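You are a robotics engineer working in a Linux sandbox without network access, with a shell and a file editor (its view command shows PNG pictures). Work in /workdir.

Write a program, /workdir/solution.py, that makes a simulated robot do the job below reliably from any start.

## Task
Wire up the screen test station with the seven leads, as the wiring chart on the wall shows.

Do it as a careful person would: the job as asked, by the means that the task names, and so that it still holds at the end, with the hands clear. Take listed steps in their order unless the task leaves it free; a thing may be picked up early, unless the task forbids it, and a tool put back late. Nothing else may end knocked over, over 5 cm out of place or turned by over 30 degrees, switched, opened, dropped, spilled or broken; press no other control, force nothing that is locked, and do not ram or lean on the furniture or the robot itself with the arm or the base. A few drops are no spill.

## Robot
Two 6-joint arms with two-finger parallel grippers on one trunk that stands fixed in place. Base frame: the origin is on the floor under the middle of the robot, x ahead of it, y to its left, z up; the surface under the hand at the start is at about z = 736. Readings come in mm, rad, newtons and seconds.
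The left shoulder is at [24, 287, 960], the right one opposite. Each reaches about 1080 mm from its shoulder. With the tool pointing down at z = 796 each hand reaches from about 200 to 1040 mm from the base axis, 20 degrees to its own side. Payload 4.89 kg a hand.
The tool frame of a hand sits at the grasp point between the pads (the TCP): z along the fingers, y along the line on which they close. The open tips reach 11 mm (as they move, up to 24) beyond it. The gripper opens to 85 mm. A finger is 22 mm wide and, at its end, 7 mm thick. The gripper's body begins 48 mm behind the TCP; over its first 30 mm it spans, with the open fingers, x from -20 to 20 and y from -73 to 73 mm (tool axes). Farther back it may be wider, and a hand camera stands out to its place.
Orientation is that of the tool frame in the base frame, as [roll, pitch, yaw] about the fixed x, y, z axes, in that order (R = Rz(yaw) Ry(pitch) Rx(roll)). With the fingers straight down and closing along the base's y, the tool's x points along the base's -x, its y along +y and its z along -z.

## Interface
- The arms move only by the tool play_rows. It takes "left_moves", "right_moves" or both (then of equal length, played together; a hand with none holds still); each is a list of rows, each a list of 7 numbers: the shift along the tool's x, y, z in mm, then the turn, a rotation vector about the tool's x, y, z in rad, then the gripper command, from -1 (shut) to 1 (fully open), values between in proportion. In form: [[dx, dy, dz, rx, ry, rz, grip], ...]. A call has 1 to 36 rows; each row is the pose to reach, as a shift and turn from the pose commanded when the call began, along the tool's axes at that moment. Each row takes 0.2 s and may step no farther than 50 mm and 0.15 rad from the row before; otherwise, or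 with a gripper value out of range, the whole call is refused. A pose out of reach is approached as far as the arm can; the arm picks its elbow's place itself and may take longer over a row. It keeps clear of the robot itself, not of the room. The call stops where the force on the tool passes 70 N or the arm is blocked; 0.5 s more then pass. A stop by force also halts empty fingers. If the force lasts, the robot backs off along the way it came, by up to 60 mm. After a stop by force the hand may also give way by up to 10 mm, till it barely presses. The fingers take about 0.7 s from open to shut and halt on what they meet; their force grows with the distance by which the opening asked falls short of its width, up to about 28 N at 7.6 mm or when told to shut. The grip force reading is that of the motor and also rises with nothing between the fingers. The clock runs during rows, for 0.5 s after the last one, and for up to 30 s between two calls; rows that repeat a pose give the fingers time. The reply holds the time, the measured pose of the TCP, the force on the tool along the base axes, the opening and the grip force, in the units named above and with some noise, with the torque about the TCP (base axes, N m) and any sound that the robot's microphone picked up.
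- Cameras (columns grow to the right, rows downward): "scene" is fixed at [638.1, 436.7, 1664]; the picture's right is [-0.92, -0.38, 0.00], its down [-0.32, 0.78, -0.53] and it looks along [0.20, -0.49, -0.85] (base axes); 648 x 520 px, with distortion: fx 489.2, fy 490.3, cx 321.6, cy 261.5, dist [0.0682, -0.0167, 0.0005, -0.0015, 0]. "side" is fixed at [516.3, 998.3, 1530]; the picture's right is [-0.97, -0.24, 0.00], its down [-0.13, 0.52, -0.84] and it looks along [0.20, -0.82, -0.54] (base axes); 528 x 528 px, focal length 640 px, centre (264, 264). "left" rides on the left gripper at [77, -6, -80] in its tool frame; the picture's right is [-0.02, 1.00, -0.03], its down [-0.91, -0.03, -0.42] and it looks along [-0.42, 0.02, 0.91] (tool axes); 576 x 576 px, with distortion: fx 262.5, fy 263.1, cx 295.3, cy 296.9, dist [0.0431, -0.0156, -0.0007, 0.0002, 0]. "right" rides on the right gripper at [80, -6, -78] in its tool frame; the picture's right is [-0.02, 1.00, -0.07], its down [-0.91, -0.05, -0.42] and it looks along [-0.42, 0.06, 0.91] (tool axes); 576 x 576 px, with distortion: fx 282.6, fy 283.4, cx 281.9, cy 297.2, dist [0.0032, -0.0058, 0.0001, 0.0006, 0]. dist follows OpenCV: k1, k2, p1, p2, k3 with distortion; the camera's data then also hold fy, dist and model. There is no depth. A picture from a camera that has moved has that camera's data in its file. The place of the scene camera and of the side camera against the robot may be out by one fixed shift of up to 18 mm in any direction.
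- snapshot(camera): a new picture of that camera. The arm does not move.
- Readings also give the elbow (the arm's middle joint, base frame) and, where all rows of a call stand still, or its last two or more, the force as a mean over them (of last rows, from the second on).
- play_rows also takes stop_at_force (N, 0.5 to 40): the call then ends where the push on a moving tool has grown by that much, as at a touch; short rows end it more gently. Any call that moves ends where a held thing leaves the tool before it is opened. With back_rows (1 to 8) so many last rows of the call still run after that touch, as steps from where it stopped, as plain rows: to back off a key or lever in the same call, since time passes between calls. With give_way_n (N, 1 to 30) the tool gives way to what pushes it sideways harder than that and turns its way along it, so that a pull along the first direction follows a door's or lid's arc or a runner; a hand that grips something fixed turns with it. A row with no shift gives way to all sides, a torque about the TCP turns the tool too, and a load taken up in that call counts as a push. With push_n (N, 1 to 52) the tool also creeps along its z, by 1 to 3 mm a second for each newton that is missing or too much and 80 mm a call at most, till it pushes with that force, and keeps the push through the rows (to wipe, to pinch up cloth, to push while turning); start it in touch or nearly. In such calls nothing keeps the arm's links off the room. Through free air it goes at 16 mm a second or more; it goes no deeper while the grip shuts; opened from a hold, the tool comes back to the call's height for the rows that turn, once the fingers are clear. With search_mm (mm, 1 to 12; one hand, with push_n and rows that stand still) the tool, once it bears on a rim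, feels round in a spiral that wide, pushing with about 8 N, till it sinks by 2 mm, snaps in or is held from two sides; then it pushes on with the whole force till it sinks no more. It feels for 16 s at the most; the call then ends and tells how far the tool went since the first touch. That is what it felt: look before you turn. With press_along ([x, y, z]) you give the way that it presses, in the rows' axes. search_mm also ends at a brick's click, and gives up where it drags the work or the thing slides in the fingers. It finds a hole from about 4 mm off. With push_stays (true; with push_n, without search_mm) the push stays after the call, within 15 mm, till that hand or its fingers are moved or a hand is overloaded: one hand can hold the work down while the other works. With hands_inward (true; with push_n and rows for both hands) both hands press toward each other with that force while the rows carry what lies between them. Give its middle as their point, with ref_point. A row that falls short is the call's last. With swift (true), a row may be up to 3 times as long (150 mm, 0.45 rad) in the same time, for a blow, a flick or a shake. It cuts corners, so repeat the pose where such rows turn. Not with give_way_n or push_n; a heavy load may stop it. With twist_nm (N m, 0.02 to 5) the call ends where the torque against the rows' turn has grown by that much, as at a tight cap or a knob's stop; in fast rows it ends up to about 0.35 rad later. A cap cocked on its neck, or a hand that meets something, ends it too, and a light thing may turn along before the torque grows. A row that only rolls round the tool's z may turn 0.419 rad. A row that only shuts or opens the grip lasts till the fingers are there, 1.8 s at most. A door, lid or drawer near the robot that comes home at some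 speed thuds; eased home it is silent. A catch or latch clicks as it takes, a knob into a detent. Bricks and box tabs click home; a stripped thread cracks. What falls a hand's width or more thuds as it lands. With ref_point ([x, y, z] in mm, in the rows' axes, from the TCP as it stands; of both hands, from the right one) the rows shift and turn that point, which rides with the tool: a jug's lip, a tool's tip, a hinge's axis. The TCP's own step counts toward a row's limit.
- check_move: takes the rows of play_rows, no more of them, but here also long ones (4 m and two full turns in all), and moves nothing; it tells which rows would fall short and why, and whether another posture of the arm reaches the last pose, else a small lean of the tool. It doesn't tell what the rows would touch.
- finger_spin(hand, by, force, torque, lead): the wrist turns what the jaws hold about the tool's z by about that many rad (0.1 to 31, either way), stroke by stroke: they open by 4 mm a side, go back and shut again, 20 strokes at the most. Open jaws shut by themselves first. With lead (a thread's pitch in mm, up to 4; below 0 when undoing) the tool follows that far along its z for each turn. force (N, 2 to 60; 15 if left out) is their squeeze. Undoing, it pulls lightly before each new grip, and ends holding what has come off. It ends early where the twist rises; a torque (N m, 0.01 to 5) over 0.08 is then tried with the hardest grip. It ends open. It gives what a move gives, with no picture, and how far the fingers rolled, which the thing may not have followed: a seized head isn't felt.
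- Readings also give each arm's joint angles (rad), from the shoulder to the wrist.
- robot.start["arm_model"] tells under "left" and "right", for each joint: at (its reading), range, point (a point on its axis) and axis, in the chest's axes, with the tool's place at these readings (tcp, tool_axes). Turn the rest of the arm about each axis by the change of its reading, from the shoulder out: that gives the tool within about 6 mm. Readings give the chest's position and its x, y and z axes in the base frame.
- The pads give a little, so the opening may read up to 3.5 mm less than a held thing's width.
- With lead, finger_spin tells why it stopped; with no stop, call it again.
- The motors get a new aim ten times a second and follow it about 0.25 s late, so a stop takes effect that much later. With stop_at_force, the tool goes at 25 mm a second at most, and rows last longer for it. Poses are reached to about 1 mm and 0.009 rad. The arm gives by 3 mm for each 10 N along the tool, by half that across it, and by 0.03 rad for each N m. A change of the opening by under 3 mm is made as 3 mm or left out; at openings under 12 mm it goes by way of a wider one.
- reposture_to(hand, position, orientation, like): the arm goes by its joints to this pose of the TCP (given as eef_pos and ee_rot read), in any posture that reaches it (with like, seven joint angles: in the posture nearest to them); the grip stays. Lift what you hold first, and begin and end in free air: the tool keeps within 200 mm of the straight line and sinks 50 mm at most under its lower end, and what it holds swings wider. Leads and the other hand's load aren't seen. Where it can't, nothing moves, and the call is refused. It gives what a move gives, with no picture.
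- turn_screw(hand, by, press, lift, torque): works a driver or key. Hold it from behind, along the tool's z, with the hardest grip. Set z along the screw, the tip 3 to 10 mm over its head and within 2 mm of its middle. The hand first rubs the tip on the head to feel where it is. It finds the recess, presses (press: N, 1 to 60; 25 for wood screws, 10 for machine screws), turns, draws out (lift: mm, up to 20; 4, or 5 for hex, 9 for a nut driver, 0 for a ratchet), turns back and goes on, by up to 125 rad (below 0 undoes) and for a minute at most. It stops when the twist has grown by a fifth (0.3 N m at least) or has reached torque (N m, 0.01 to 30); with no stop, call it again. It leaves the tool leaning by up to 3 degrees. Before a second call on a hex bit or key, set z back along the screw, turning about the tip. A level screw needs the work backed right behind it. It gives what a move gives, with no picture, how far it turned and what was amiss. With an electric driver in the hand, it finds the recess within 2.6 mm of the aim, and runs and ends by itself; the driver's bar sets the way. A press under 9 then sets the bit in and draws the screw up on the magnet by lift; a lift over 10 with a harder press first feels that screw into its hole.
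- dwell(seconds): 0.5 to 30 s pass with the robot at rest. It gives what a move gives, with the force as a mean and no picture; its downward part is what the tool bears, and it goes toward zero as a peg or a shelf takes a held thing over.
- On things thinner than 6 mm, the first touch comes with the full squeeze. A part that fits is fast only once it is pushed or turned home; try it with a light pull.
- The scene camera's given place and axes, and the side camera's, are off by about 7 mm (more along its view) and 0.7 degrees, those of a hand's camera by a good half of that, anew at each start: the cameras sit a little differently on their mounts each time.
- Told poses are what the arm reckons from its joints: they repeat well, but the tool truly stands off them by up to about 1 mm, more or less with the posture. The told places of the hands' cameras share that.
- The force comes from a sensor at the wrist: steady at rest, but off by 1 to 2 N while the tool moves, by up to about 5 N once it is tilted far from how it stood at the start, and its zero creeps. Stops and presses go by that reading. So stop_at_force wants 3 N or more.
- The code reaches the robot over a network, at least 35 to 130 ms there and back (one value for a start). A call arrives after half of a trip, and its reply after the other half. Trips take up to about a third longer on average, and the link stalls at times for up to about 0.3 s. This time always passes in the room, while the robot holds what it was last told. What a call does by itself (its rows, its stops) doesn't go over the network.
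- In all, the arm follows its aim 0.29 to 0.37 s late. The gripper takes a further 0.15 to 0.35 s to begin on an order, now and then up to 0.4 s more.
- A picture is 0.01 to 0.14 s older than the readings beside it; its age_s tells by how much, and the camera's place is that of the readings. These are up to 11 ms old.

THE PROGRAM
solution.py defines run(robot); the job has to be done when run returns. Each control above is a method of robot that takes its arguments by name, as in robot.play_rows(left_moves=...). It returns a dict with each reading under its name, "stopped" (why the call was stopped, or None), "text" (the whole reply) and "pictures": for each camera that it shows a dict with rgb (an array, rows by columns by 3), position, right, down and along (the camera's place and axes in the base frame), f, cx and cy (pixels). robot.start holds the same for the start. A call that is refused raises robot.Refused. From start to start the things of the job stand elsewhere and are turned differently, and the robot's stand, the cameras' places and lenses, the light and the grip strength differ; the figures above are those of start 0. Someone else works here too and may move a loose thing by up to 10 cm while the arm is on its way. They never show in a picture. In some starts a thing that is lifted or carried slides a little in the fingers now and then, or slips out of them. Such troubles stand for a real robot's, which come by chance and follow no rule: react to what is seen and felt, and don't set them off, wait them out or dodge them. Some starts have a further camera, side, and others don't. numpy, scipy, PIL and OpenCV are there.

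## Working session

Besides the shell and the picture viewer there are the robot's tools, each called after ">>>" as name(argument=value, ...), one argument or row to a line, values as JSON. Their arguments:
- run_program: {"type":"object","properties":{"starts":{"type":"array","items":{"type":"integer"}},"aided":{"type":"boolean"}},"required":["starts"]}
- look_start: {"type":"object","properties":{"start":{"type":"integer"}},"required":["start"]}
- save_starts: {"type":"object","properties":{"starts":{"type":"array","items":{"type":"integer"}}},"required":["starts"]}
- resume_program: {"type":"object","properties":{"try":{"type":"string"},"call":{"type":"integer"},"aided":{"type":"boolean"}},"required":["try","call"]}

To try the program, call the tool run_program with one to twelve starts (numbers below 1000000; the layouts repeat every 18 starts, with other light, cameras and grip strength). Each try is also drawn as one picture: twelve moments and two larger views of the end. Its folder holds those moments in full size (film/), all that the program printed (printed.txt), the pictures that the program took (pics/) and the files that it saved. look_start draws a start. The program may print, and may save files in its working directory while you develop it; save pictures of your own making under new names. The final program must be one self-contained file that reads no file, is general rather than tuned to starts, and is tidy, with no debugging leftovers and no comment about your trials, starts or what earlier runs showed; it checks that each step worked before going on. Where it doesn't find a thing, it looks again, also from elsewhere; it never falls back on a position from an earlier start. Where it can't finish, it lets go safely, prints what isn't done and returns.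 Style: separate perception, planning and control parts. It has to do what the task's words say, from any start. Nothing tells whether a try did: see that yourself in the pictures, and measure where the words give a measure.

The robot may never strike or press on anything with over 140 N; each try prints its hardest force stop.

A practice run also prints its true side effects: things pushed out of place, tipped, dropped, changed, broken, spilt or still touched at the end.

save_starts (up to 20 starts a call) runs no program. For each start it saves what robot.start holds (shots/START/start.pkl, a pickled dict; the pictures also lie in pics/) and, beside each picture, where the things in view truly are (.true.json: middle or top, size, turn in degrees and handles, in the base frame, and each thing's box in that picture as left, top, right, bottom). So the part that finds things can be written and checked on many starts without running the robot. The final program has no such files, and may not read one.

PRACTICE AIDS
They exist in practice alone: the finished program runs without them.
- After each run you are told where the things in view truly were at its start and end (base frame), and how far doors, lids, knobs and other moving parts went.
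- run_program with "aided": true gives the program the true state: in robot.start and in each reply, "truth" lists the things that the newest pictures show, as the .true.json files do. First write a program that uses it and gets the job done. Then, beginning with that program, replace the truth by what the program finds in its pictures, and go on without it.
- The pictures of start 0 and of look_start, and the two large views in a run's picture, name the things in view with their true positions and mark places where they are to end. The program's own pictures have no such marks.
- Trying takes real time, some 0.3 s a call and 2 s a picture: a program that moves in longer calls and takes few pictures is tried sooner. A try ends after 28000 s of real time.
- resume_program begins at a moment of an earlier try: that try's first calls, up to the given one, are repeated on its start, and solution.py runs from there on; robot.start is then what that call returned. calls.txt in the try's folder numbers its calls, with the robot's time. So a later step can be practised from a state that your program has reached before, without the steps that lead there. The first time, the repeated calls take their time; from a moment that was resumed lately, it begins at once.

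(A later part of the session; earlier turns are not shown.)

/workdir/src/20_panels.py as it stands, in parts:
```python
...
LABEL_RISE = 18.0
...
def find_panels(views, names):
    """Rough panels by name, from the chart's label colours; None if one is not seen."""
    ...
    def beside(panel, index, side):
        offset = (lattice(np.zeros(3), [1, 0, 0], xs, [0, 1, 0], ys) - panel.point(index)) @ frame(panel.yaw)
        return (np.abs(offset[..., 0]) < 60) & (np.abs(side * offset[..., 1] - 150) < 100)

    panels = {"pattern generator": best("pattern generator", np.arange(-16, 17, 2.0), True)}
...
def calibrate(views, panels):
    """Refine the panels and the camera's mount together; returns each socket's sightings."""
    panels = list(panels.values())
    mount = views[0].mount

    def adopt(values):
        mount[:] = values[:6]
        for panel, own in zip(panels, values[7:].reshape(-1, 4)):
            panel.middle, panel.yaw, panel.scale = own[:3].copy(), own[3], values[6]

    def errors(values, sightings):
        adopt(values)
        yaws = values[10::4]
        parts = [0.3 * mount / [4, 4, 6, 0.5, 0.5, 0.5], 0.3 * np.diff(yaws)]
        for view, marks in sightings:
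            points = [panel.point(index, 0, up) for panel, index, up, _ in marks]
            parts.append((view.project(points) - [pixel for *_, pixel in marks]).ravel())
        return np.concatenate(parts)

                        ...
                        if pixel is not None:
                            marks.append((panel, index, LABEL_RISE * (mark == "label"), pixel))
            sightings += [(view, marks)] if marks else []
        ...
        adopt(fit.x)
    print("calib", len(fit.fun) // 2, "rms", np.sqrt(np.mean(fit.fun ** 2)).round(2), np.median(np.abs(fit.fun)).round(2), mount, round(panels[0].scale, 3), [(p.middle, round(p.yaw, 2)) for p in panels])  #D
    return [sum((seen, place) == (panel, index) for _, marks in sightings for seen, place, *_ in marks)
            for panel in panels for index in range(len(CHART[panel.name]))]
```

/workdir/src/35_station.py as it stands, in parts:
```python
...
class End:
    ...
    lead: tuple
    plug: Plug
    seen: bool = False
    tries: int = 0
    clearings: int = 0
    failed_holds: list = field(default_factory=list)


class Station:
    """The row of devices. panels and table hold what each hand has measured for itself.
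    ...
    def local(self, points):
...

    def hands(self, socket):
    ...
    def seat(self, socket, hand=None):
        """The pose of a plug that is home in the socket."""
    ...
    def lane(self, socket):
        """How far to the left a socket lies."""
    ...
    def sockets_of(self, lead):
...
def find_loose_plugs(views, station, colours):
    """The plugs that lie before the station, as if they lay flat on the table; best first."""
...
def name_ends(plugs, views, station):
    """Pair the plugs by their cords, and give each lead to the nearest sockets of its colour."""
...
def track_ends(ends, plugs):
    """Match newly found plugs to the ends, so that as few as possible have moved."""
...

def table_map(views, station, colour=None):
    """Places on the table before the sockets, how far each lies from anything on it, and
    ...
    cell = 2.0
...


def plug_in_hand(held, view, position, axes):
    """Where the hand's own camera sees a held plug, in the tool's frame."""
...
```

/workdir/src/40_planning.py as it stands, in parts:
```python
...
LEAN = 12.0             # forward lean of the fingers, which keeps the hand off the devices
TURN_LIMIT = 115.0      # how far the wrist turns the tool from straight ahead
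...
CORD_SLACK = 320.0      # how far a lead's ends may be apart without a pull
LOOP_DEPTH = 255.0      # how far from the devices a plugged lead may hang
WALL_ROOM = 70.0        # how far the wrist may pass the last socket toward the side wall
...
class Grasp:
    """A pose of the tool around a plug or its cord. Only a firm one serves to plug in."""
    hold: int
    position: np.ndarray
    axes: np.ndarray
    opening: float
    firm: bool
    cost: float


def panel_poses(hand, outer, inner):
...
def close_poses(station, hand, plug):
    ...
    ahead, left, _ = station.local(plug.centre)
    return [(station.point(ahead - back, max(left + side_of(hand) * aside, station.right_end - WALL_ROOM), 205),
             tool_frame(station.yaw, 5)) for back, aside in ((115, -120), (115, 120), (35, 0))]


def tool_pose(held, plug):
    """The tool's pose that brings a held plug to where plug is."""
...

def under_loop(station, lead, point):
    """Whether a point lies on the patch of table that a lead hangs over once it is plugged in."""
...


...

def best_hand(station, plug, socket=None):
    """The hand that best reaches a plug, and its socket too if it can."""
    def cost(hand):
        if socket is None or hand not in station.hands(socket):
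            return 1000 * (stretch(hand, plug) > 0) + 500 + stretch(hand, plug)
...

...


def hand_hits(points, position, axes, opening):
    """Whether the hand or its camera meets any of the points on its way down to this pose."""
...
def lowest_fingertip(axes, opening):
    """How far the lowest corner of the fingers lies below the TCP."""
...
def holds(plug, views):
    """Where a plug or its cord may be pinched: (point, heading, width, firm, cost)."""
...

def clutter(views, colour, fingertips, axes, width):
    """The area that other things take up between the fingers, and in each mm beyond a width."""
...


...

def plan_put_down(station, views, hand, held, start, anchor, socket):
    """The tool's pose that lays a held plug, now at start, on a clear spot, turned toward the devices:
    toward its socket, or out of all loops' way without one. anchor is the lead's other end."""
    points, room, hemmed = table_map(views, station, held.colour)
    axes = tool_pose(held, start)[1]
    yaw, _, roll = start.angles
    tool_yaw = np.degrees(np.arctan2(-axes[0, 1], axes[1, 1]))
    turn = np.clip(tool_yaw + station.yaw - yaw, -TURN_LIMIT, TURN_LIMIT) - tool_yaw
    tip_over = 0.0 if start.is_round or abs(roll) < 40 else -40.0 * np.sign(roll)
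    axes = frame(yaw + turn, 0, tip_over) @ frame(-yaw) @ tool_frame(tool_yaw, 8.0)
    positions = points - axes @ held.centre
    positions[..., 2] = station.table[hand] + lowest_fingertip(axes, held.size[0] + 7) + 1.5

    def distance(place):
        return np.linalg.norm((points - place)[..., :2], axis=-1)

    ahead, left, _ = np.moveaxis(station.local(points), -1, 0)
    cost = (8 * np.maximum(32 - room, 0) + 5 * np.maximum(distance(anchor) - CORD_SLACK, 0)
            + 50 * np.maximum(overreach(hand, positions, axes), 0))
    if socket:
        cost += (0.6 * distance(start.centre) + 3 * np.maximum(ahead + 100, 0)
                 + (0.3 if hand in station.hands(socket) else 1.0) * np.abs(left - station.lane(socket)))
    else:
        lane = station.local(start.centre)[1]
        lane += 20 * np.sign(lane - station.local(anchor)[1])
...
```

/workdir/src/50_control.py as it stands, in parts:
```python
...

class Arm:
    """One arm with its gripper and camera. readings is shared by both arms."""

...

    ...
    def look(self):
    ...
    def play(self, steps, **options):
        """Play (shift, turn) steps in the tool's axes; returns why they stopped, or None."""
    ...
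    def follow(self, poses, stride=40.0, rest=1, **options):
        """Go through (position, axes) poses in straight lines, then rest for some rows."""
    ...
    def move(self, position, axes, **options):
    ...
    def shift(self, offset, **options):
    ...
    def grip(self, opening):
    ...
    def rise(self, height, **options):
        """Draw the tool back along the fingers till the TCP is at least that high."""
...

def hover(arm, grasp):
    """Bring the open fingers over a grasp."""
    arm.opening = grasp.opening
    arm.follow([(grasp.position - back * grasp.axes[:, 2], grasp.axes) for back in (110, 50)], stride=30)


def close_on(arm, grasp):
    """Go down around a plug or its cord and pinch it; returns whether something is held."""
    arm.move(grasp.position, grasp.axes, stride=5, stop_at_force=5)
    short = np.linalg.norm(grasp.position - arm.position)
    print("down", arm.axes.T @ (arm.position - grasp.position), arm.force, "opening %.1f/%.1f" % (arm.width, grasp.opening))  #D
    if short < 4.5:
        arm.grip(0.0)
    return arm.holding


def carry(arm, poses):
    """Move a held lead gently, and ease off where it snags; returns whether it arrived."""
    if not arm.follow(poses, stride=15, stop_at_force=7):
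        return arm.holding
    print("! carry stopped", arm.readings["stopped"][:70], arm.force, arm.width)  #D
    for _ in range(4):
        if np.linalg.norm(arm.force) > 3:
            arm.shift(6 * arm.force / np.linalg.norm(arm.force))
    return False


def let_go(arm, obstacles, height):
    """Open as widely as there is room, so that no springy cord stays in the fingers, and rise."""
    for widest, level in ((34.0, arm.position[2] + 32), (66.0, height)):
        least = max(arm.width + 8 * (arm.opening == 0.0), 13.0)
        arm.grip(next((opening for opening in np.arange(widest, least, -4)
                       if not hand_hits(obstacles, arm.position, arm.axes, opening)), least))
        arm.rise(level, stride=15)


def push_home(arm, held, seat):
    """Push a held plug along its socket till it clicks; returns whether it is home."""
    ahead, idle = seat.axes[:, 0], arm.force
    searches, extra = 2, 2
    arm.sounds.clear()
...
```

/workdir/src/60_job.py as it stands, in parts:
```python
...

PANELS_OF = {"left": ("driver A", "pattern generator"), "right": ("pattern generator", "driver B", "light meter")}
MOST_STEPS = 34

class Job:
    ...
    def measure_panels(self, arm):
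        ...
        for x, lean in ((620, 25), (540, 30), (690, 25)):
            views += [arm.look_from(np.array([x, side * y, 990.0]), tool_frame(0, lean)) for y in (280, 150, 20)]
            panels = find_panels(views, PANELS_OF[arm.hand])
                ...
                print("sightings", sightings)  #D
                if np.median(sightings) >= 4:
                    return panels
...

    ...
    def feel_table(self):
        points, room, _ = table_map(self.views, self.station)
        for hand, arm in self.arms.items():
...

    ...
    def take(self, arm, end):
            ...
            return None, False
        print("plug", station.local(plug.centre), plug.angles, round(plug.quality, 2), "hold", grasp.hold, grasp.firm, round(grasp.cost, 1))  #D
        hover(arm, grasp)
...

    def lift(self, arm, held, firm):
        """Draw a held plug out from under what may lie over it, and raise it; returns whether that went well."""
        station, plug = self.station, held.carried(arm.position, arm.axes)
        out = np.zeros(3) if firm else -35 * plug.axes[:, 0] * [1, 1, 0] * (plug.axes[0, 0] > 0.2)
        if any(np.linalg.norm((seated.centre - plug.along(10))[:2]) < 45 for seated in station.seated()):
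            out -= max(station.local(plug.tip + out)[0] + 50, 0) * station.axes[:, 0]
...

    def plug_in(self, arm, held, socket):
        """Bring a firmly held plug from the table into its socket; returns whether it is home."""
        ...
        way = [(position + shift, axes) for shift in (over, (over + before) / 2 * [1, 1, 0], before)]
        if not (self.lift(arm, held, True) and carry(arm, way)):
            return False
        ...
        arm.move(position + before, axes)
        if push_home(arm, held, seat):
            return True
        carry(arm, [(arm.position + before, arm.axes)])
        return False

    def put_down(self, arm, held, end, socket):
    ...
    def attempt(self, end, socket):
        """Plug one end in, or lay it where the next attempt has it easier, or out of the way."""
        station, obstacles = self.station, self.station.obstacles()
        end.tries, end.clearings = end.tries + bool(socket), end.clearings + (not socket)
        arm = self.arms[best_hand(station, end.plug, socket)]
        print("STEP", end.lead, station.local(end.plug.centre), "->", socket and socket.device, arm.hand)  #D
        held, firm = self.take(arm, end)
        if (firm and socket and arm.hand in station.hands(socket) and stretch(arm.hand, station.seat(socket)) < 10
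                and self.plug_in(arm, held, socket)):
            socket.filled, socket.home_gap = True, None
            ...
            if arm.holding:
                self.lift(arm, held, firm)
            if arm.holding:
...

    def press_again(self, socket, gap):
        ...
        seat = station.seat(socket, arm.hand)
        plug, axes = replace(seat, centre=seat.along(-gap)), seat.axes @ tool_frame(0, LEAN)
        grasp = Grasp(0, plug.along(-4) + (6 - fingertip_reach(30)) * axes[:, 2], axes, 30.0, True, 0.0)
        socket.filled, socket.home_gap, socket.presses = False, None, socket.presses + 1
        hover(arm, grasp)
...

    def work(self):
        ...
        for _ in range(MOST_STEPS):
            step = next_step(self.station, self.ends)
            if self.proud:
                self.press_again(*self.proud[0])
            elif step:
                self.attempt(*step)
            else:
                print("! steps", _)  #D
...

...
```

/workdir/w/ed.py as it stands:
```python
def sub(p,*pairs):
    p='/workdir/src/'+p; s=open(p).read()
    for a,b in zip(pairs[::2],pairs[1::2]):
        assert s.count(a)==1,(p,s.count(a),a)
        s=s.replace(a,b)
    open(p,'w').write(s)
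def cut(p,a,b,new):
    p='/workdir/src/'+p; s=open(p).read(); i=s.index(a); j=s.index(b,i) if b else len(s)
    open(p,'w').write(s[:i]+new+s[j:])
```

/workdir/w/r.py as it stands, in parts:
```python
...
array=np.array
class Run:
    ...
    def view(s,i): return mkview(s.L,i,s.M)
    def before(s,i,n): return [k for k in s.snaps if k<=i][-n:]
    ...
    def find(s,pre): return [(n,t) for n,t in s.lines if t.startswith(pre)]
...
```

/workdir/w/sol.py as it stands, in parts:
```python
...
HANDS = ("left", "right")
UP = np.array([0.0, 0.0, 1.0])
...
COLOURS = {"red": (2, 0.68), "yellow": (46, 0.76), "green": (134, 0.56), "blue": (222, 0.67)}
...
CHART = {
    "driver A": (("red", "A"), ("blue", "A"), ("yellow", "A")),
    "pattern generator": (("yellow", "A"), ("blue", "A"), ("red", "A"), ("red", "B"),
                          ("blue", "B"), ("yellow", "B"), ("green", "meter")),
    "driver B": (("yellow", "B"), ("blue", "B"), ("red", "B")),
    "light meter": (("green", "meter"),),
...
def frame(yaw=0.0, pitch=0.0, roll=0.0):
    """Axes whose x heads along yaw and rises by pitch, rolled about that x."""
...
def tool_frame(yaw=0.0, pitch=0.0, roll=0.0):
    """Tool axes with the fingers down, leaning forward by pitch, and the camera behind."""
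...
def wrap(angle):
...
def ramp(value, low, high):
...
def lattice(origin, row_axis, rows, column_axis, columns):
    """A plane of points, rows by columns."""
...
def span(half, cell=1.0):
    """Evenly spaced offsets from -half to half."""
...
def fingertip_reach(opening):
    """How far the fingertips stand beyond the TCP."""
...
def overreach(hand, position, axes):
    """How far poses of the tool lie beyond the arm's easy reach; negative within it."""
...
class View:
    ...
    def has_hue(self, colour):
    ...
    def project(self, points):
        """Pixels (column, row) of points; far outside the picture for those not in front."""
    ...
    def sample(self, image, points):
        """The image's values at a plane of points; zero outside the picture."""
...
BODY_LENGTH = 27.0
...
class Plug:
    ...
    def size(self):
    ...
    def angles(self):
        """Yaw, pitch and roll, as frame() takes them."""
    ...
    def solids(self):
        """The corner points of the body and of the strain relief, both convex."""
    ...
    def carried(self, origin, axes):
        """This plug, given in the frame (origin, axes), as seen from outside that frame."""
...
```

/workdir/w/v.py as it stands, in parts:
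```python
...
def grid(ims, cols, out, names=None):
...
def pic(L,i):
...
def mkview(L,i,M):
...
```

```bash
cd /workdir; cp -r src w/src_v2; cd w; python3 - <<'E'
from ed import *
sub('20_panels.py',
'''        return (np.abs(offset[..., 0]) < 60) & (np.abs(side * offset[..., 1] - 150) < 100)
''','''        level = np.abs(zs - LABEL_RISE - panel.middle[2])[:, None, None] < 1
        return level & (np.abs(offset[..., 0]) < 30) & (np.abs(side * offset[..., 1] - 130) < 80)
''',
'''returns each socket's sightings."""''','''returns how often each showed a socket."""''',
'''        yaws = values[10::4]
        parts = [0.3 * mount / [4, 4, 6, 0.5, 0.5, 0.5], 0.3 * np.diff(yaws)]
''','''        heights, yaws = values[9::4], values[10::4]
        parts = [0.3 * mount / [4, 4, 6, 0.5, 0.5, 0.5], 0.2 * np.diff(heights), 0.3 * np.diff(yaws)]
''',
'''    return [sum((seen, place) == (panel, index) for _, marks in sightings for seen, place, *_ in marks)
            for panel in panels for index in range(len(CHART[panel.name]))]
''','''    return [sum(seen is panel for _, marks in sightings for seen, *_ in marks) for panel in panels]
''')
sub('35_station.py','''    clearings: int = 0
''','')
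cut('35_station.py','def table_map','def plug_in_hand','''def table_map(views, station):
    """Places on the table before the sockets, and how far each lies from anything on it."""
    cell = 2.0
    points = lattice(station.origin, station.axes[:, 0], np.arange(-460, -20, cell),
                     station.axes[:, 1], np.arange(station.right_end - 100, station.left_end + 60, cell))
    busy = np.max([view.sample(view.busy * view.clear, points) for view in views], axis=0)
    free = np.pad(busy[1:-1, 1:-1] < 0.5, 1).astype(np.uint8)
    return points, cell * cv2.distanceTransform(free, cv2.DIST_L2, 5)


''')
sub('40_planning.py',
'''LOOP_DEPTH = 255.0      # how far from the devices a plugged lead may hang''','''LOOP_DEPTH = 228.0      # how far from the devices a plugged lead hangs''',
'''    """A pose of the tool around a plug or its cord. Only a firm one serves to plug in."""
''','''    """A pose of the tool around a plug or its cord. Only a firm one serves to plug in.

    With an entry (a shift in the tool's axes) the fingers come down there, shut, and push
    the cords that hang over the plug aside before they open.
    """
''',
'''    cost: float

''','''    cost: float = 0.0
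    entry: np.ndarray = None

''',
'''station.right_end - WALL_ROOM), 205),''','''station.right_end - WALL_ROOM), 195),''',
'''((115, -120), (115, 120), (35, 0))''','''((115, -140), (115, 140), (35, 0))''')
cut('40_planning.py','def under_loop','def best_hand','''def hindrance(station, lead, plug):
    """How much a lead, once it is plugged in, hinders taking a loose plug."""
    lanes, turns = [station.lane(socket) for socket in station.sockets_of(lead)], np.linspace(0, np.pi, 90)
    ahead, left, _ = station.local(plug.centre)
    distance = np.hypot(ahead + LOOP_DEPTH * np.sin(turns),
                        left - np.mean(lanes) - np.ptp(lanes) / 2 * np.cos(turns)).min()
    return (ramp(distance, 45, 10) * (1 + ramp(ahead, -130, -180))
            + ramp(distance, 65, 35) * ramp(ahead, -90, -55))


def first_lead(station, ends):
    """The lead to work on: one that is half in, else the first in the order that buries the fewest plugs.
    A lead that keeps failing waits for the others."""
    leads = {end.lead: [other for other in ends if other.lead == end.lead] for end in ends if end.seen}
    ranks = {lead: (sum(end.tries for end in own) // 6, len(own), -sum(end.seen for end in own))
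             for lead, own in leads.items()}
    due = [lead for lead in leads if ranks[lead] == min(ranks.values())]
    harm = np.array([[sum(hindrance(station, lead, end.plug) for end in leads[later]) for later in due]
                     for lead in due])
    ways = np.array([abs(np.mean([station.local(end.plug.centre)[1] for end in leads[lead]])
                         - np.mean([station.lane(socket) for socket in station.sockets_of(lead)])) for lead in due])
    harm += ways[:, None] / 400
    orders, (early, late) = np.array(list(itertools.permutations(range(len(due))))), np.triu_indices(len(due), 1)
    order = orders[harm[orders[:, early], orders[:, late]].sum(axis=1).argmin()]
    print("order", [due[k][0][0] + due[k][1][0] for k in order], [(due[order[i]][0][0] + due[order[j]][0][0] + due[order[j]][1][0], round(h, 1)) for i, j in zip(early, late) if (h := harm[order[i], order[j]] - ways[order[i]] / 400) > 0.3])  #D
    return due[order[0]]


def next_step(station, ends):
    """The end to take next and its socket, such that a lead's two plugs need not pass each other."""
    lead = first_lead(station, ends)
    own, sockets = [end for end in ends if end.lead == lead and end.seen], station.sockets_of(lead)

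    def cost(step):
        end, socket = step
        total, side = 70.0 * end.tries, 1 if socket is sockets[0] else -1
        for mate in (mate for mate in own if mate is not end):
            across = end.plug.axes[:, 1] + mate.plug.axes[:, 1] + station.axes[:, 1]
            crossed = side * (end.plug.centre - mate.plug.centre) @ across < 0
            ahead, left, _ = station.local(mate.plug.centre)
            total += 400 * crossed - np.clip(side * (station.lane(socket) - left), 0, 150) + 0.3 * ahead
        return total

    return min(((end, socket) for end in own for socket in sockets if not socket.filled), key=cost)


''')
cut('40_planning.py','def clutter','def plan_put_down','''def clutter(views, colour, fingertips, axes):
    """What takes up the fingers' plane over their tips: each cell's rise and its place across the
    fingers, and whether anything is there, and anything of another colour."""
    rises, xs, ys = np.arange(-2, 50, 2.0), span(11, 2.2), span(48)
    points = np.vstack([lattice(fingertips - rise * axes[:, 2], axes[:, 0], xs, axes[:, 1], ys) for rise in rises])
    free = np.max([view.sample(np.dstack([view.busy, view.coloured - view.masks[colour]]) < 0.5 * view.clear[..., None],
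                               points) for view in views], axis=0)
    return rises, ys, *np.moveaxis((free < 0.5).reshape(len(rises), len(xs), len(ys), 2), -1, 0)


def is_overlaid(plug, views):
    """Whether a cord lies over a plug's tip or just before it."""
    points = np.vstack([lattice(plug.centre + rise * UP, plug.axes[:, 0], np.arange(21, 36.0), frame(plug.angles[0])[:, 1],
                                span(plug.size[0] / 2)) for rise in np.arange(6, 36, 2.0)])
    return np.sum(np.min([view.sample(view.coloured, points) for view in views], axis=0) > 0.5) > 40


def ways_down(cells, width, top):
    """Yields (opening, entry, cost) for the ways to get the fingers round a thing of that width,
    whose top they clear by that rise."""
    rises, ys, anything, foreign = cells
    beyond, low, high = np.abs(ys) - width / 2, rises < max(top - 6, 1), rises > top - 2

    def blocked(levels, under, between):
        return (anything[levels].any(axis=0)[:, under].sum() + foreign[levels].any(axis=0)[:, between].sum()) * 0.73

    parting = min((blocked(high, (np.abs(ys - aside) < 10) & (beyond > 1), np.abs(ys - aside) < 10)
                   + 0.8 + abs(abs(aside) - 20) / 30, aside) for aside in np.arange(-38, 39, 2.0))
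    for spare in (3.5, 2.2):
        under, tight = (beyond > spare - 0.3) & (beyond < spare + 8), (3.5 - spare) / 2
        for levels, entry, cost in ((rises > -3, None, 0.0), (low, np.array([0, parting[1], -top]), parting[0])):
            yield width + 2 * spare, entry, (cost + tight + blocked(levels, under, [])
                                             + blocked(levels, [], beyond < 2) / 3)


def plan_grasp(plug, views, station, hand, failed_holds, others):
    """The best grasp whose fingers come down beside the plug on nothing else, or None."""
    obstacles, overlaid, grasps = station.obstacles(), is_overlaid(plug, views), []
    tips = np.reshape([other.along(along) + side * (other.size[0] / 2 - 3) * other.axes[:, 1]
                       for other in others for along in (16, 21) for side in (-1, 1)], (-1, 3))
    for hold, (point, yaw, width, firm, cost) in enumerate(holds(plug, views)):
        yaw, is_cord = yaw if abs(yaw) < TURN_LIMIT else wrap(yaw + 180), width < 9
        usual = max(LEAN + plug.angles[1], 0) if firm else 4.0
        for lean, roll in ((usual, 0), (24, 0), (LEAN, 22), (LEAN, -22)):
            axes = tool_frame(yaw, lean, roll)
            headroom = point[2] - station.table[hand] - 0.6 - lowest_fingertip(axes, width + 7)
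            position = point + min(headroom / -axes[2, 2], 7.0 - fingertip_reach(width) + 25 * is_cord) * axes[:, 2]
            if (overreach(hand, position, axes) > 12 or hand_hits(obstacles, position, axes, width + 7)
                    or station.local(position - 242 * axes[:, 2])[1] < station.right_end - WALL_ROOM - 15):
                continue
            top = (point[2] + 2 if is_cord else plug.solids()[0][:, 2].max()) + 1.3
            cells = clutter(views, plug.colour, position + fingertip_reach(width) * axes[:, 2], axes)
            cost += 4 * failed_holds.count(hold) + 3 * (lean != usual or roll != 0) + 20 * (roll != 0 and is_cord)
            for opening, entry, way in ways_down(
                    cells, width, (top - position[2] + lowest_fingertip(axes, width)) / -axes[2, 2]):
                if entry is None or not (roll or hand_hits(obstacles, position + axes @ entry, axes, 0.0)):
                    way += 6 * hand_hits(tips, position, axes, opening) + 1.5 * (overlaid and entry is None)
                    grasps.append(Grasp(hold, position, axes, opening, firm and lean == usual and not roll,
                                        cost + way, entry))
            break
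    print("grasps", overlaid, " ".join("%d:%s" % (h, "/".join("%.1f" % min([g.cost for g in grasps if g.hold == h and (g.entry is None) == e] or [99]) for e in (True, False))) for h in sorted({g.hold for g in grasps})))  #D
    return min(grasps, key=lambda grasp: grasp.cost, default=None)


def grasp_behind(plug):
    """The grasp on the strain relief of a plug in its socket, from which the fingers push on its body."""
    axes = plug.axes @ tool_frame(0, LEAN)
    return Grasp(0, plug.along(-BODY_LENGTH / 2 - 14) + (6 - fingertip_reach(0)) * axes[:, 2], axes,
                 plug.size[0] + 8, True)


''')
cut('40_planning.py','def plan_put_down',None,'''def plan_put_down(station, views, hand, held, start, anchor, socket):
    """The tool's pose that lays a held plug, now at start, on a clear spot on the way to its socket,
    turned toward the devices. anchor is the lead's other end."""
    points, room = table_map(views, station)
    axes = tool_pose(held, start)[1]
    yaw, _, roll = start.angles
    tool_yaw = np.degrees(np.arctan2(-axes[0, 1], axes[1, 1]))
    turn = np.clip(tool_yaw + station.yaw - yaw, -TURN_LIMIT, TURN_LIMIT) - tool_yaw
    tip_over = 0.0 if start.is_round or abs(roll) < 40 else -40.0 * np.sign(roll)
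    axes = frame(yaw + turn, 0, tip_over) @ frame(-yaw) @ tool_frame(tool_yaw, 8.0)
    positions = points - axes @ held.centre
    positions[..., 2] = station.table[hand] + lowest_fingertip(axes, held.size[0] + 7) + 1.5

    def distance(place):
        return np.linalg.norm((points - place)[..., :2], axis=-1)

    ahead, left, _ = np.moveaxis(station.local(points), -1, 0)
    cost = (8 * np.maximum(30 - room, 0) + 5 * np.maximum(distance(anchor) - CORD_SLACK, 0)
            + 50 * np.maximum(overreach(hand, positions, axes), 0)
            + 0.6 * distance(start.centre) + 3 * np.maximum(ahead + 100, 0)
            + (0.3 if hand in station.hands(socket) else 1.0) * np.abs(left - station.lane(socket)))
    print("park", station.local(points.reshape(-1, 3)[cost.argmin()]), room.ravel()[cost.argmin()], round(turn), tip_over)  #D
    return positions.reshape(-1, 3)[cost.argmin()], axes
''')
cut('50_control.py','def hover',None,'''def hover(arm, grasp):
    """Bring the fingers over the place where they are to go down."""
    arm.opening, target = grasp.opening, grasp.position
    if grasp.entry is not None:
        arm.opening, target = 0.0, target + grasp.entry[1] * grasp.axes[:, 1]
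    arm.follow([(target - back * grasp.axes[:, 2], grasp.axes) for back in (110, 56)], stride=30)


def close_on(arm, grasp):
    """Go down around a plug or its cord and pinch it; returns whether something is held."""
    if grasp.entry is not None:
        way = [(grasp.position + grasp.axes @ (grasp.entry * [1, share, 1]), grasp.axes) for share in (1, 1, 1, 0)]
        if arm.follow(way, stride=5, stop_at_force=5):
            print("! parting stopped", arm.axes.T @ (arm.position - grasp.position), grasp.entry)  #D
            return False
        arm.grip(grasp.opening)
        print("parted", grasp.entry, arm.force)  #D
    arm.move(grasp.position, grasp.axes, stride=5, stop_at_force=5)
    short = np.linalg.norm(grasp.position - arm.position)
    print("down", arm.axes.T @ (arm.position - grasp.position), arm.force, "opening %.1f/%.1f" % (arm.width, grasp.opening))  #D
    if short < 4.5:
        arm.grip(0.0)
    return arm.holding


def ease_off(arm):
    """Give way to whatever pulls on the hand."""
    for _ in range(4):
        if np.linalg.norm(arm.force) > 3:
            arm.shift(6 * arm.force / np.linalg.norm(arm.force), stop_at_force=5)


def carry(arm, poses):
    """Move a held lead gently, and ease off where it snags; returns whether it arrived."""
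    if not arm.follow(poses, stride=15, stop_at_force=7):
        return arm.holding
    print("! carry stopped", arm.readings["stopped"][11:70], arm.force, arm.width)  #D
    ease_off(arm)
    return False


def let_go(arm, obstacles, height):
    """Open, so widely that no springy cord stays in the fingers, and rise; shake off a cord that catches."""
    def open_to(widest):
        least = max(arm.width + 8 * arm.holding, 13.0)
        arm.grip(next((opening for opening in np.arange(widest, least, -4)
                       if not hand_hits(obstacles, arm.position, arm.axes, opening)), least))

    open_to(max(arm.width + 12, 26.0))
    for opening in (13.0, 45.0, 13.0, 60.0, 13.0):
        if not arm.rise(max(height - 45, arm.position[2] + 20), stride=15, stop_at_force=5):
            break
        print("! caught", arm.force, arm.position)  #D
        pull = arm.force * [1, 1, 0]
        ease_off(arm)
        arm.grip(13.0)
        open_to(opening)
        arm.shift(20 * pull / max(np.linalg.norm(pull), 1.0), stop_at_force=4)
    open_to(60.0)
    arm.rise(height, stride=15, stop_at_force=5)


def push_home(arm, held, seat, limit, searches=0):
    """Push a held plug along its socket till it clicks, slides in the fingers or takes the force limit.
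    Returns whether it clicked, and how far it still is from its seat."""
    ahead, idle, extra = seat.axes[:, 0], arm.force, 2
    arm.sounds.clear()
    for _ in range(50):
        error = seat.axes.T @ (seat.tip - held.carried(arm.position, arm.axes).tip)
        push, clicked = (idle - arm.force) @ ahead, any("snap" in sound or "click" in sound for sound in arm.sounds)
        print("   push", -error, seat.axes.T @ (arm.force - idle), arm.width, clicked)  #D
        extra -= clicked
        if push > 11 and error[0] > held.size[2] - 2.5 and searches and not clicked:
            searches -= 1
            arm.play([(np.zeros(3), np.zeros(3))] * 5, push_n=limit, search_mm=5,
                     press_along=[float(part) for part in arm.axes.T @ ahead])
            print("searched", held.colour, [l for l in arm.readings["text"].splitlines() if "first touch" in l])  #D
        elif extra < 0 or push > limit + 4 * clicked or error[0] < -1.5 or not arm.holding:
            break
        else:
            steer = 0.6 * (error[0] > held.size[2] + 1.5 and push < 2)
            arm.shift(seat.axes @ [1.5, *steer * error[1:]], rest=0)
    for _ in range(6):
        if (idle - arm.force) @ ahead > 3:
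            arm.shift(-min(0.3 * (idle - arm.force) @ ahead, 6.0) * ahead, rest=0)
    print("   rest", seat.axes.T @ (held.carried(arm.position, arm.axes).tip - seat.tip), seat.axes.T @ (arm.force - idle))  #D
    if not clicked: print("! no click", held.colour, error, round(push), limit)  #D
    return clicked, error[0]


def press_home(arm, plug, seat):
    """Push on the back of a plug that sticks in its socket, harder than a pinch could hold it."""
    if close_on(arm, grasp_behind(plug)):
        touching = replace(plug, centre=plug.along(-4.0))
        push_home(arm, touching.carried(-arm.axes.T @ arm.position, arm.axes.T), seat, PRESS_FORCE)
''')
sub('50_control.py','''class Arm:
''','''PINCH_FORCE = 16.0      # N; the push that a plug takes without sliding in the fingers
PRESS_FORCE = 50.0      # N; the hardest push on a plug's back


class Arm:
''')
sub('60_job.py','for y in (280, 150, 20)','for y in (310, 170, 30)',
'if np.median(sightings) >= 4:','if min(sightings) >= 3 and sum(sightings) >= 40:',
'points, room, _ = table_map','points, room = table_map',
'MOST_STEPS = 34','MOST_STEPS = 36',
'''"hold", grasp.hold, grasp.firm, round(grasp.cost, 1))''','''"hold", grasp.hold, grasp.firm, round(grasp.cost, 1), grasp.entry)''',
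'''        hover(arm, grasp)
        views.append(arm.look())
''','''        end.overlaid = is_overlaid(plug, views) or not grasp.firm
        hover(arm, grasp)
        views.append(arm.look())
''',
'def lift(self, arm, held, firm):','def lift(self, arm, held, end):',
'''        out = np.zeros(3) if firm else -35 * plug.axes[:, 0] * [1, 1, 0] * (plug.axes[0, 0] > 0.2)
''','''        out = -30.0 * plug.axes[:, 0] * [1, 1, 0] * (end.overlaid and plug.axes[0, 0] > 0.2)
        end.overlaid = False
''',
'def plug_in(self, arm, held, socket):','def plug_in(self, arm, held, end, socket):',
'returns whether it is home."""','returns whether it is in."""',
'self.lift(arm, held, True)','self.lift(arm, held, end)',
'''        if push_home(arm, held, seat):
            return True
        carry(arm, [(arm.position + before, arm.axes)])
        return False
''','''        clicked, gap = push_home(arm, held, seat, PINCH_FORCE, searches=2)
        if not clicked and gap > held.size[2] - 2.5:
            carry(arm, [(arm.position + before, arm.axes)])
            return False
        if not clicked:
            arm.grip(held.size[0] + 8)
            press_home(arm, replace(seat, centre=seat.along(-6.0)), seat)
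        return True
''',
'''or lay it where the next attempt has it easier, or out of the way."""''','''or else lay it where the next attempt has it easier."""''',
'''        end.tries, end.clearings = end.tries + bool(socket), end.clearings + (not socket)
''','''        end.tries += 1
''',
'"->", socket and socket.device','"->", socket.device',
'if (firm and socket and arm.hand','if (firm and arm.hand',
'self.plug_in(arm, held, socket)):','self.plug_in(arm, held, end, socket)):',
'self.lift(arm, held, firm)','self.lift(arm, held, end)',
'''        plug, axes = replace(seat, centre=seat.along(-gap)), seat.axes @ tool_frame(0, LEAN)
        grasp = Grasp(0, plug.along(-4) + (6 - fingertip_reach(30)) * axes[:, 2], axes, 30.0, True, 0.0)
''','''        plug = replace(seat, centre=seat.along(-gap - 1.5))
''',
'''        hover(arm, grasp)
        if close_on(arm, grasp):
            push_home(arm, plug.carried(-arm.axes.T @ arm.position, arm.axes.T), seat)
''','''        hover(arm, grasp_behind(plug))
        press_home(arm, plug, seat)
''',
'''            step = next_step(self.station, self.ends)
''','',
'''            elif step:
                self.attempt(*step)
''','''            elif any(end.seen for end in self.ends):
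                self.attempt(*next_step(self.station, self.ends))
''')
sub('35_station.py','''    tries: int = 0
''','''    overlaid: bool = False
    tries: int = 0
''')
sub('40_planning.py','''def best_hand(station, plug, socket=None):''','''def best_hand(station, plug, socket):''','if socket is None or hand not in','if hand not in')
E
python3 build.py dev; cat > t9.py <<'E'
from r import *
import time
for s in range(6):
    R=Run('9/%d'%s)
    # right hand panels
    M={h:np.zeros(6) for h in HANDS}
    V=[mkview(R.L,i,M) for i in R.snaps if 33<=i<=58]
    import io,contextlib
    with contextlib.redirect_stdout(io.StringIO()):
        P=find_panels(V[:3],PANELS_OF['right']); n=calibrate(V,P)
        R.st.panels['right']['light meter']=P['light meter']; st=Station(R.st.panels)
        i=R.find('survey')[0][0]; V=[R.view(k) for k in R.before(i,6)]
        plugs=[p for p in find_loose_plugs(V,st,list(COLOURS)) if p.quality>.62]
        ends=name_ends(plugs,V,st); track_ends(ends,plugs)
    print(s,n,st.local(P['light meter'].middle)); t=time.time()
    e,k=next_step(st,ends); print('  ',st.local(e.plug.centre),k,round(time.time()-t,2))
E
python3 t9.py
```

```text
0 [43, 31, 5] [  -1.1 -355.4   37.8]
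order ['gm', 'yA', 'bB', 'rB', 'bA', 'rA', 'yB'] [('grB', 1.5), ('gyB', 2.5), ('yrA', 2.2), ('brA', 1.0)]
   [ -82.2 -238.3    7. ] green lead meter in the pattern generator 0.01
1 [43, 29, 3] [  -0.6 -355.3   38.2]
order ['gm', 'rB', 'bB', 'yA', 'bA', 'rA', 'yB'] [('grB', 1.0), ('gyB', 2.7), ('rbB', 0.4), ('yrA', 1.5)]
   [ -94.9 -245.3    7. ] green lead meter in the light meter 0.01
2 [42, 33, 0] [-33690.4  -4504.2     37.5]
order ['rB', 'rA', 'bB', 'yA', 'bA', 'yB', 'gm'] [('rbB', 0.8), ('ryB', 1.0), ('ryA', 0.7), ('ygm', 2.4)]
   [-156.1 -121.6    7. ] red lead B in the pattern generator 0.01
3 [45, 33, 5] [  -1.1 -355.9   39.3]
order ['gm', 'bB', 'yA', 'rB', 'bA', 'rA', 'yB'] [('grB', 1.4), ('gyB', 0.8), ('ybA', 0.4), ('yrA', 1.5), ('ryB', 0.9), ('brA', 0.9)]
   [ -98.6 -220.1    7. ] green lead meter in the pattern generator 0.01
4 [40, 29, 5] [  -0.9 -355.5   37.3]
order ['gm', 'bB', 'rB', 'yA', 'bA', 'rA', 'yB'] [('grB', 1.2), ('gyB', 0.5), ('yrA', 2.4)]
   [-125.9 -255.3    7. ] green lead meter in the light meter 0.02
5 [40, 31, 5] [  -1.1 -355.3   38.2]
order ['gm', 'yA', 'rA', 'bA', 'yB', 'bB', 'rB'] [('grB', 1.2), ('yrA', 2.8), ('ybA', 0.4), ('rbA', 1.9), ('yrB', 1.8), ('brB', 1.0)]
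   [ -88.1 -229.9    7. ] green lead meter in the pattern generator 0.01
```

```bash
cd /workdir/w; cat > t10.py <<'E'
from r import *
R=Run(sys.argv[1]); M={h:np.zeros(6) for h in HANDS}
I=[i for i in R.snaps if 33<=i<=58]; V=[mkview(R.L,i,M) for i in I]
P=find_panels(V[:3],PANELS_OF['right'])
lm=sol.locate_mark
def f(view,panel,index,mark,reach):
    r=lm(view,panel,index,mark,reach)
    if panel.name=='light meter' and r is not None: print(I[V.index(view)],mark,reach,panel.middle,r,r-view.project(panel.point(0,0,18*(mark=='label'))))
    return r
sol.locate_mark=f
print(calibrate(V,P))
E
python3 t10.py 9/2
```

```text
pattern generator 0.63 Panel(name='pattern generator', middle=array([828.,  52., 784.]), yaw=0.0, scale=1.0)
driver B 0.98 Panel(name='driver B', middle=array([ 828., -188.,  784.]), yaw=0.0, scale=1.0)
light meter 0.9 Panel(name='light meter', middle=array([ 828., -304.,  784.]), yaw=0.0, scale=1.0)
34 label 20.0 [ 828. -304.  784.] [263.  279.1] [ 0.  -0.8]
36 label 20.0 [ 828. -304.  784.] [117.8 265.4] [-0.9 -0.9]
50 label 20.0 [ 828. -304.  784.] [ 43.7 474.4] [-0.3 34.4]
52 label 20.0 [ 828. -304.  784.] [158.6 356.8] [-1.7  2.7]
54 label 20.0 [ 828. -304.  784.] [158. 312.] [-11.5  18.5]
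58 label 20.0 [ 828. -304.  784.] [195.5 329.7] [-26.8  24.7]
calib 80 rms 0.46 0.17 [-4.8 -0.2 -1.7  0.3 -0.1  0. ] 0.972 [(array([825.6,  46.1, 786.2]), -0.47), (array([ 823.5, -194.1,  786.4]), -0.63), (array([-32884.4,  -4310.1,    786.4]), -0.63)]
[42, 33, 0]
```

```bash
cd /workdir/w; python3 r.py i 9/2 50 54 58; cat >> t10.py <<'E'
ims=[]
for i in (50,54,58):
    w=V[I.index(i)]; ims.append(pic(R.L,i)['rgb'][::-1,::-1][100:400])
for i in (50,54,58):
    w=V[I.index(i)]; ims.append((255*w.has_hue('green')*ramp(w.chroma,.06,.2))[::-1,::-1][100:400])
grid(ims,3,'o.png')
E
python3 t10.py 9/2 >/dev/null
```

```text
(no output)
```

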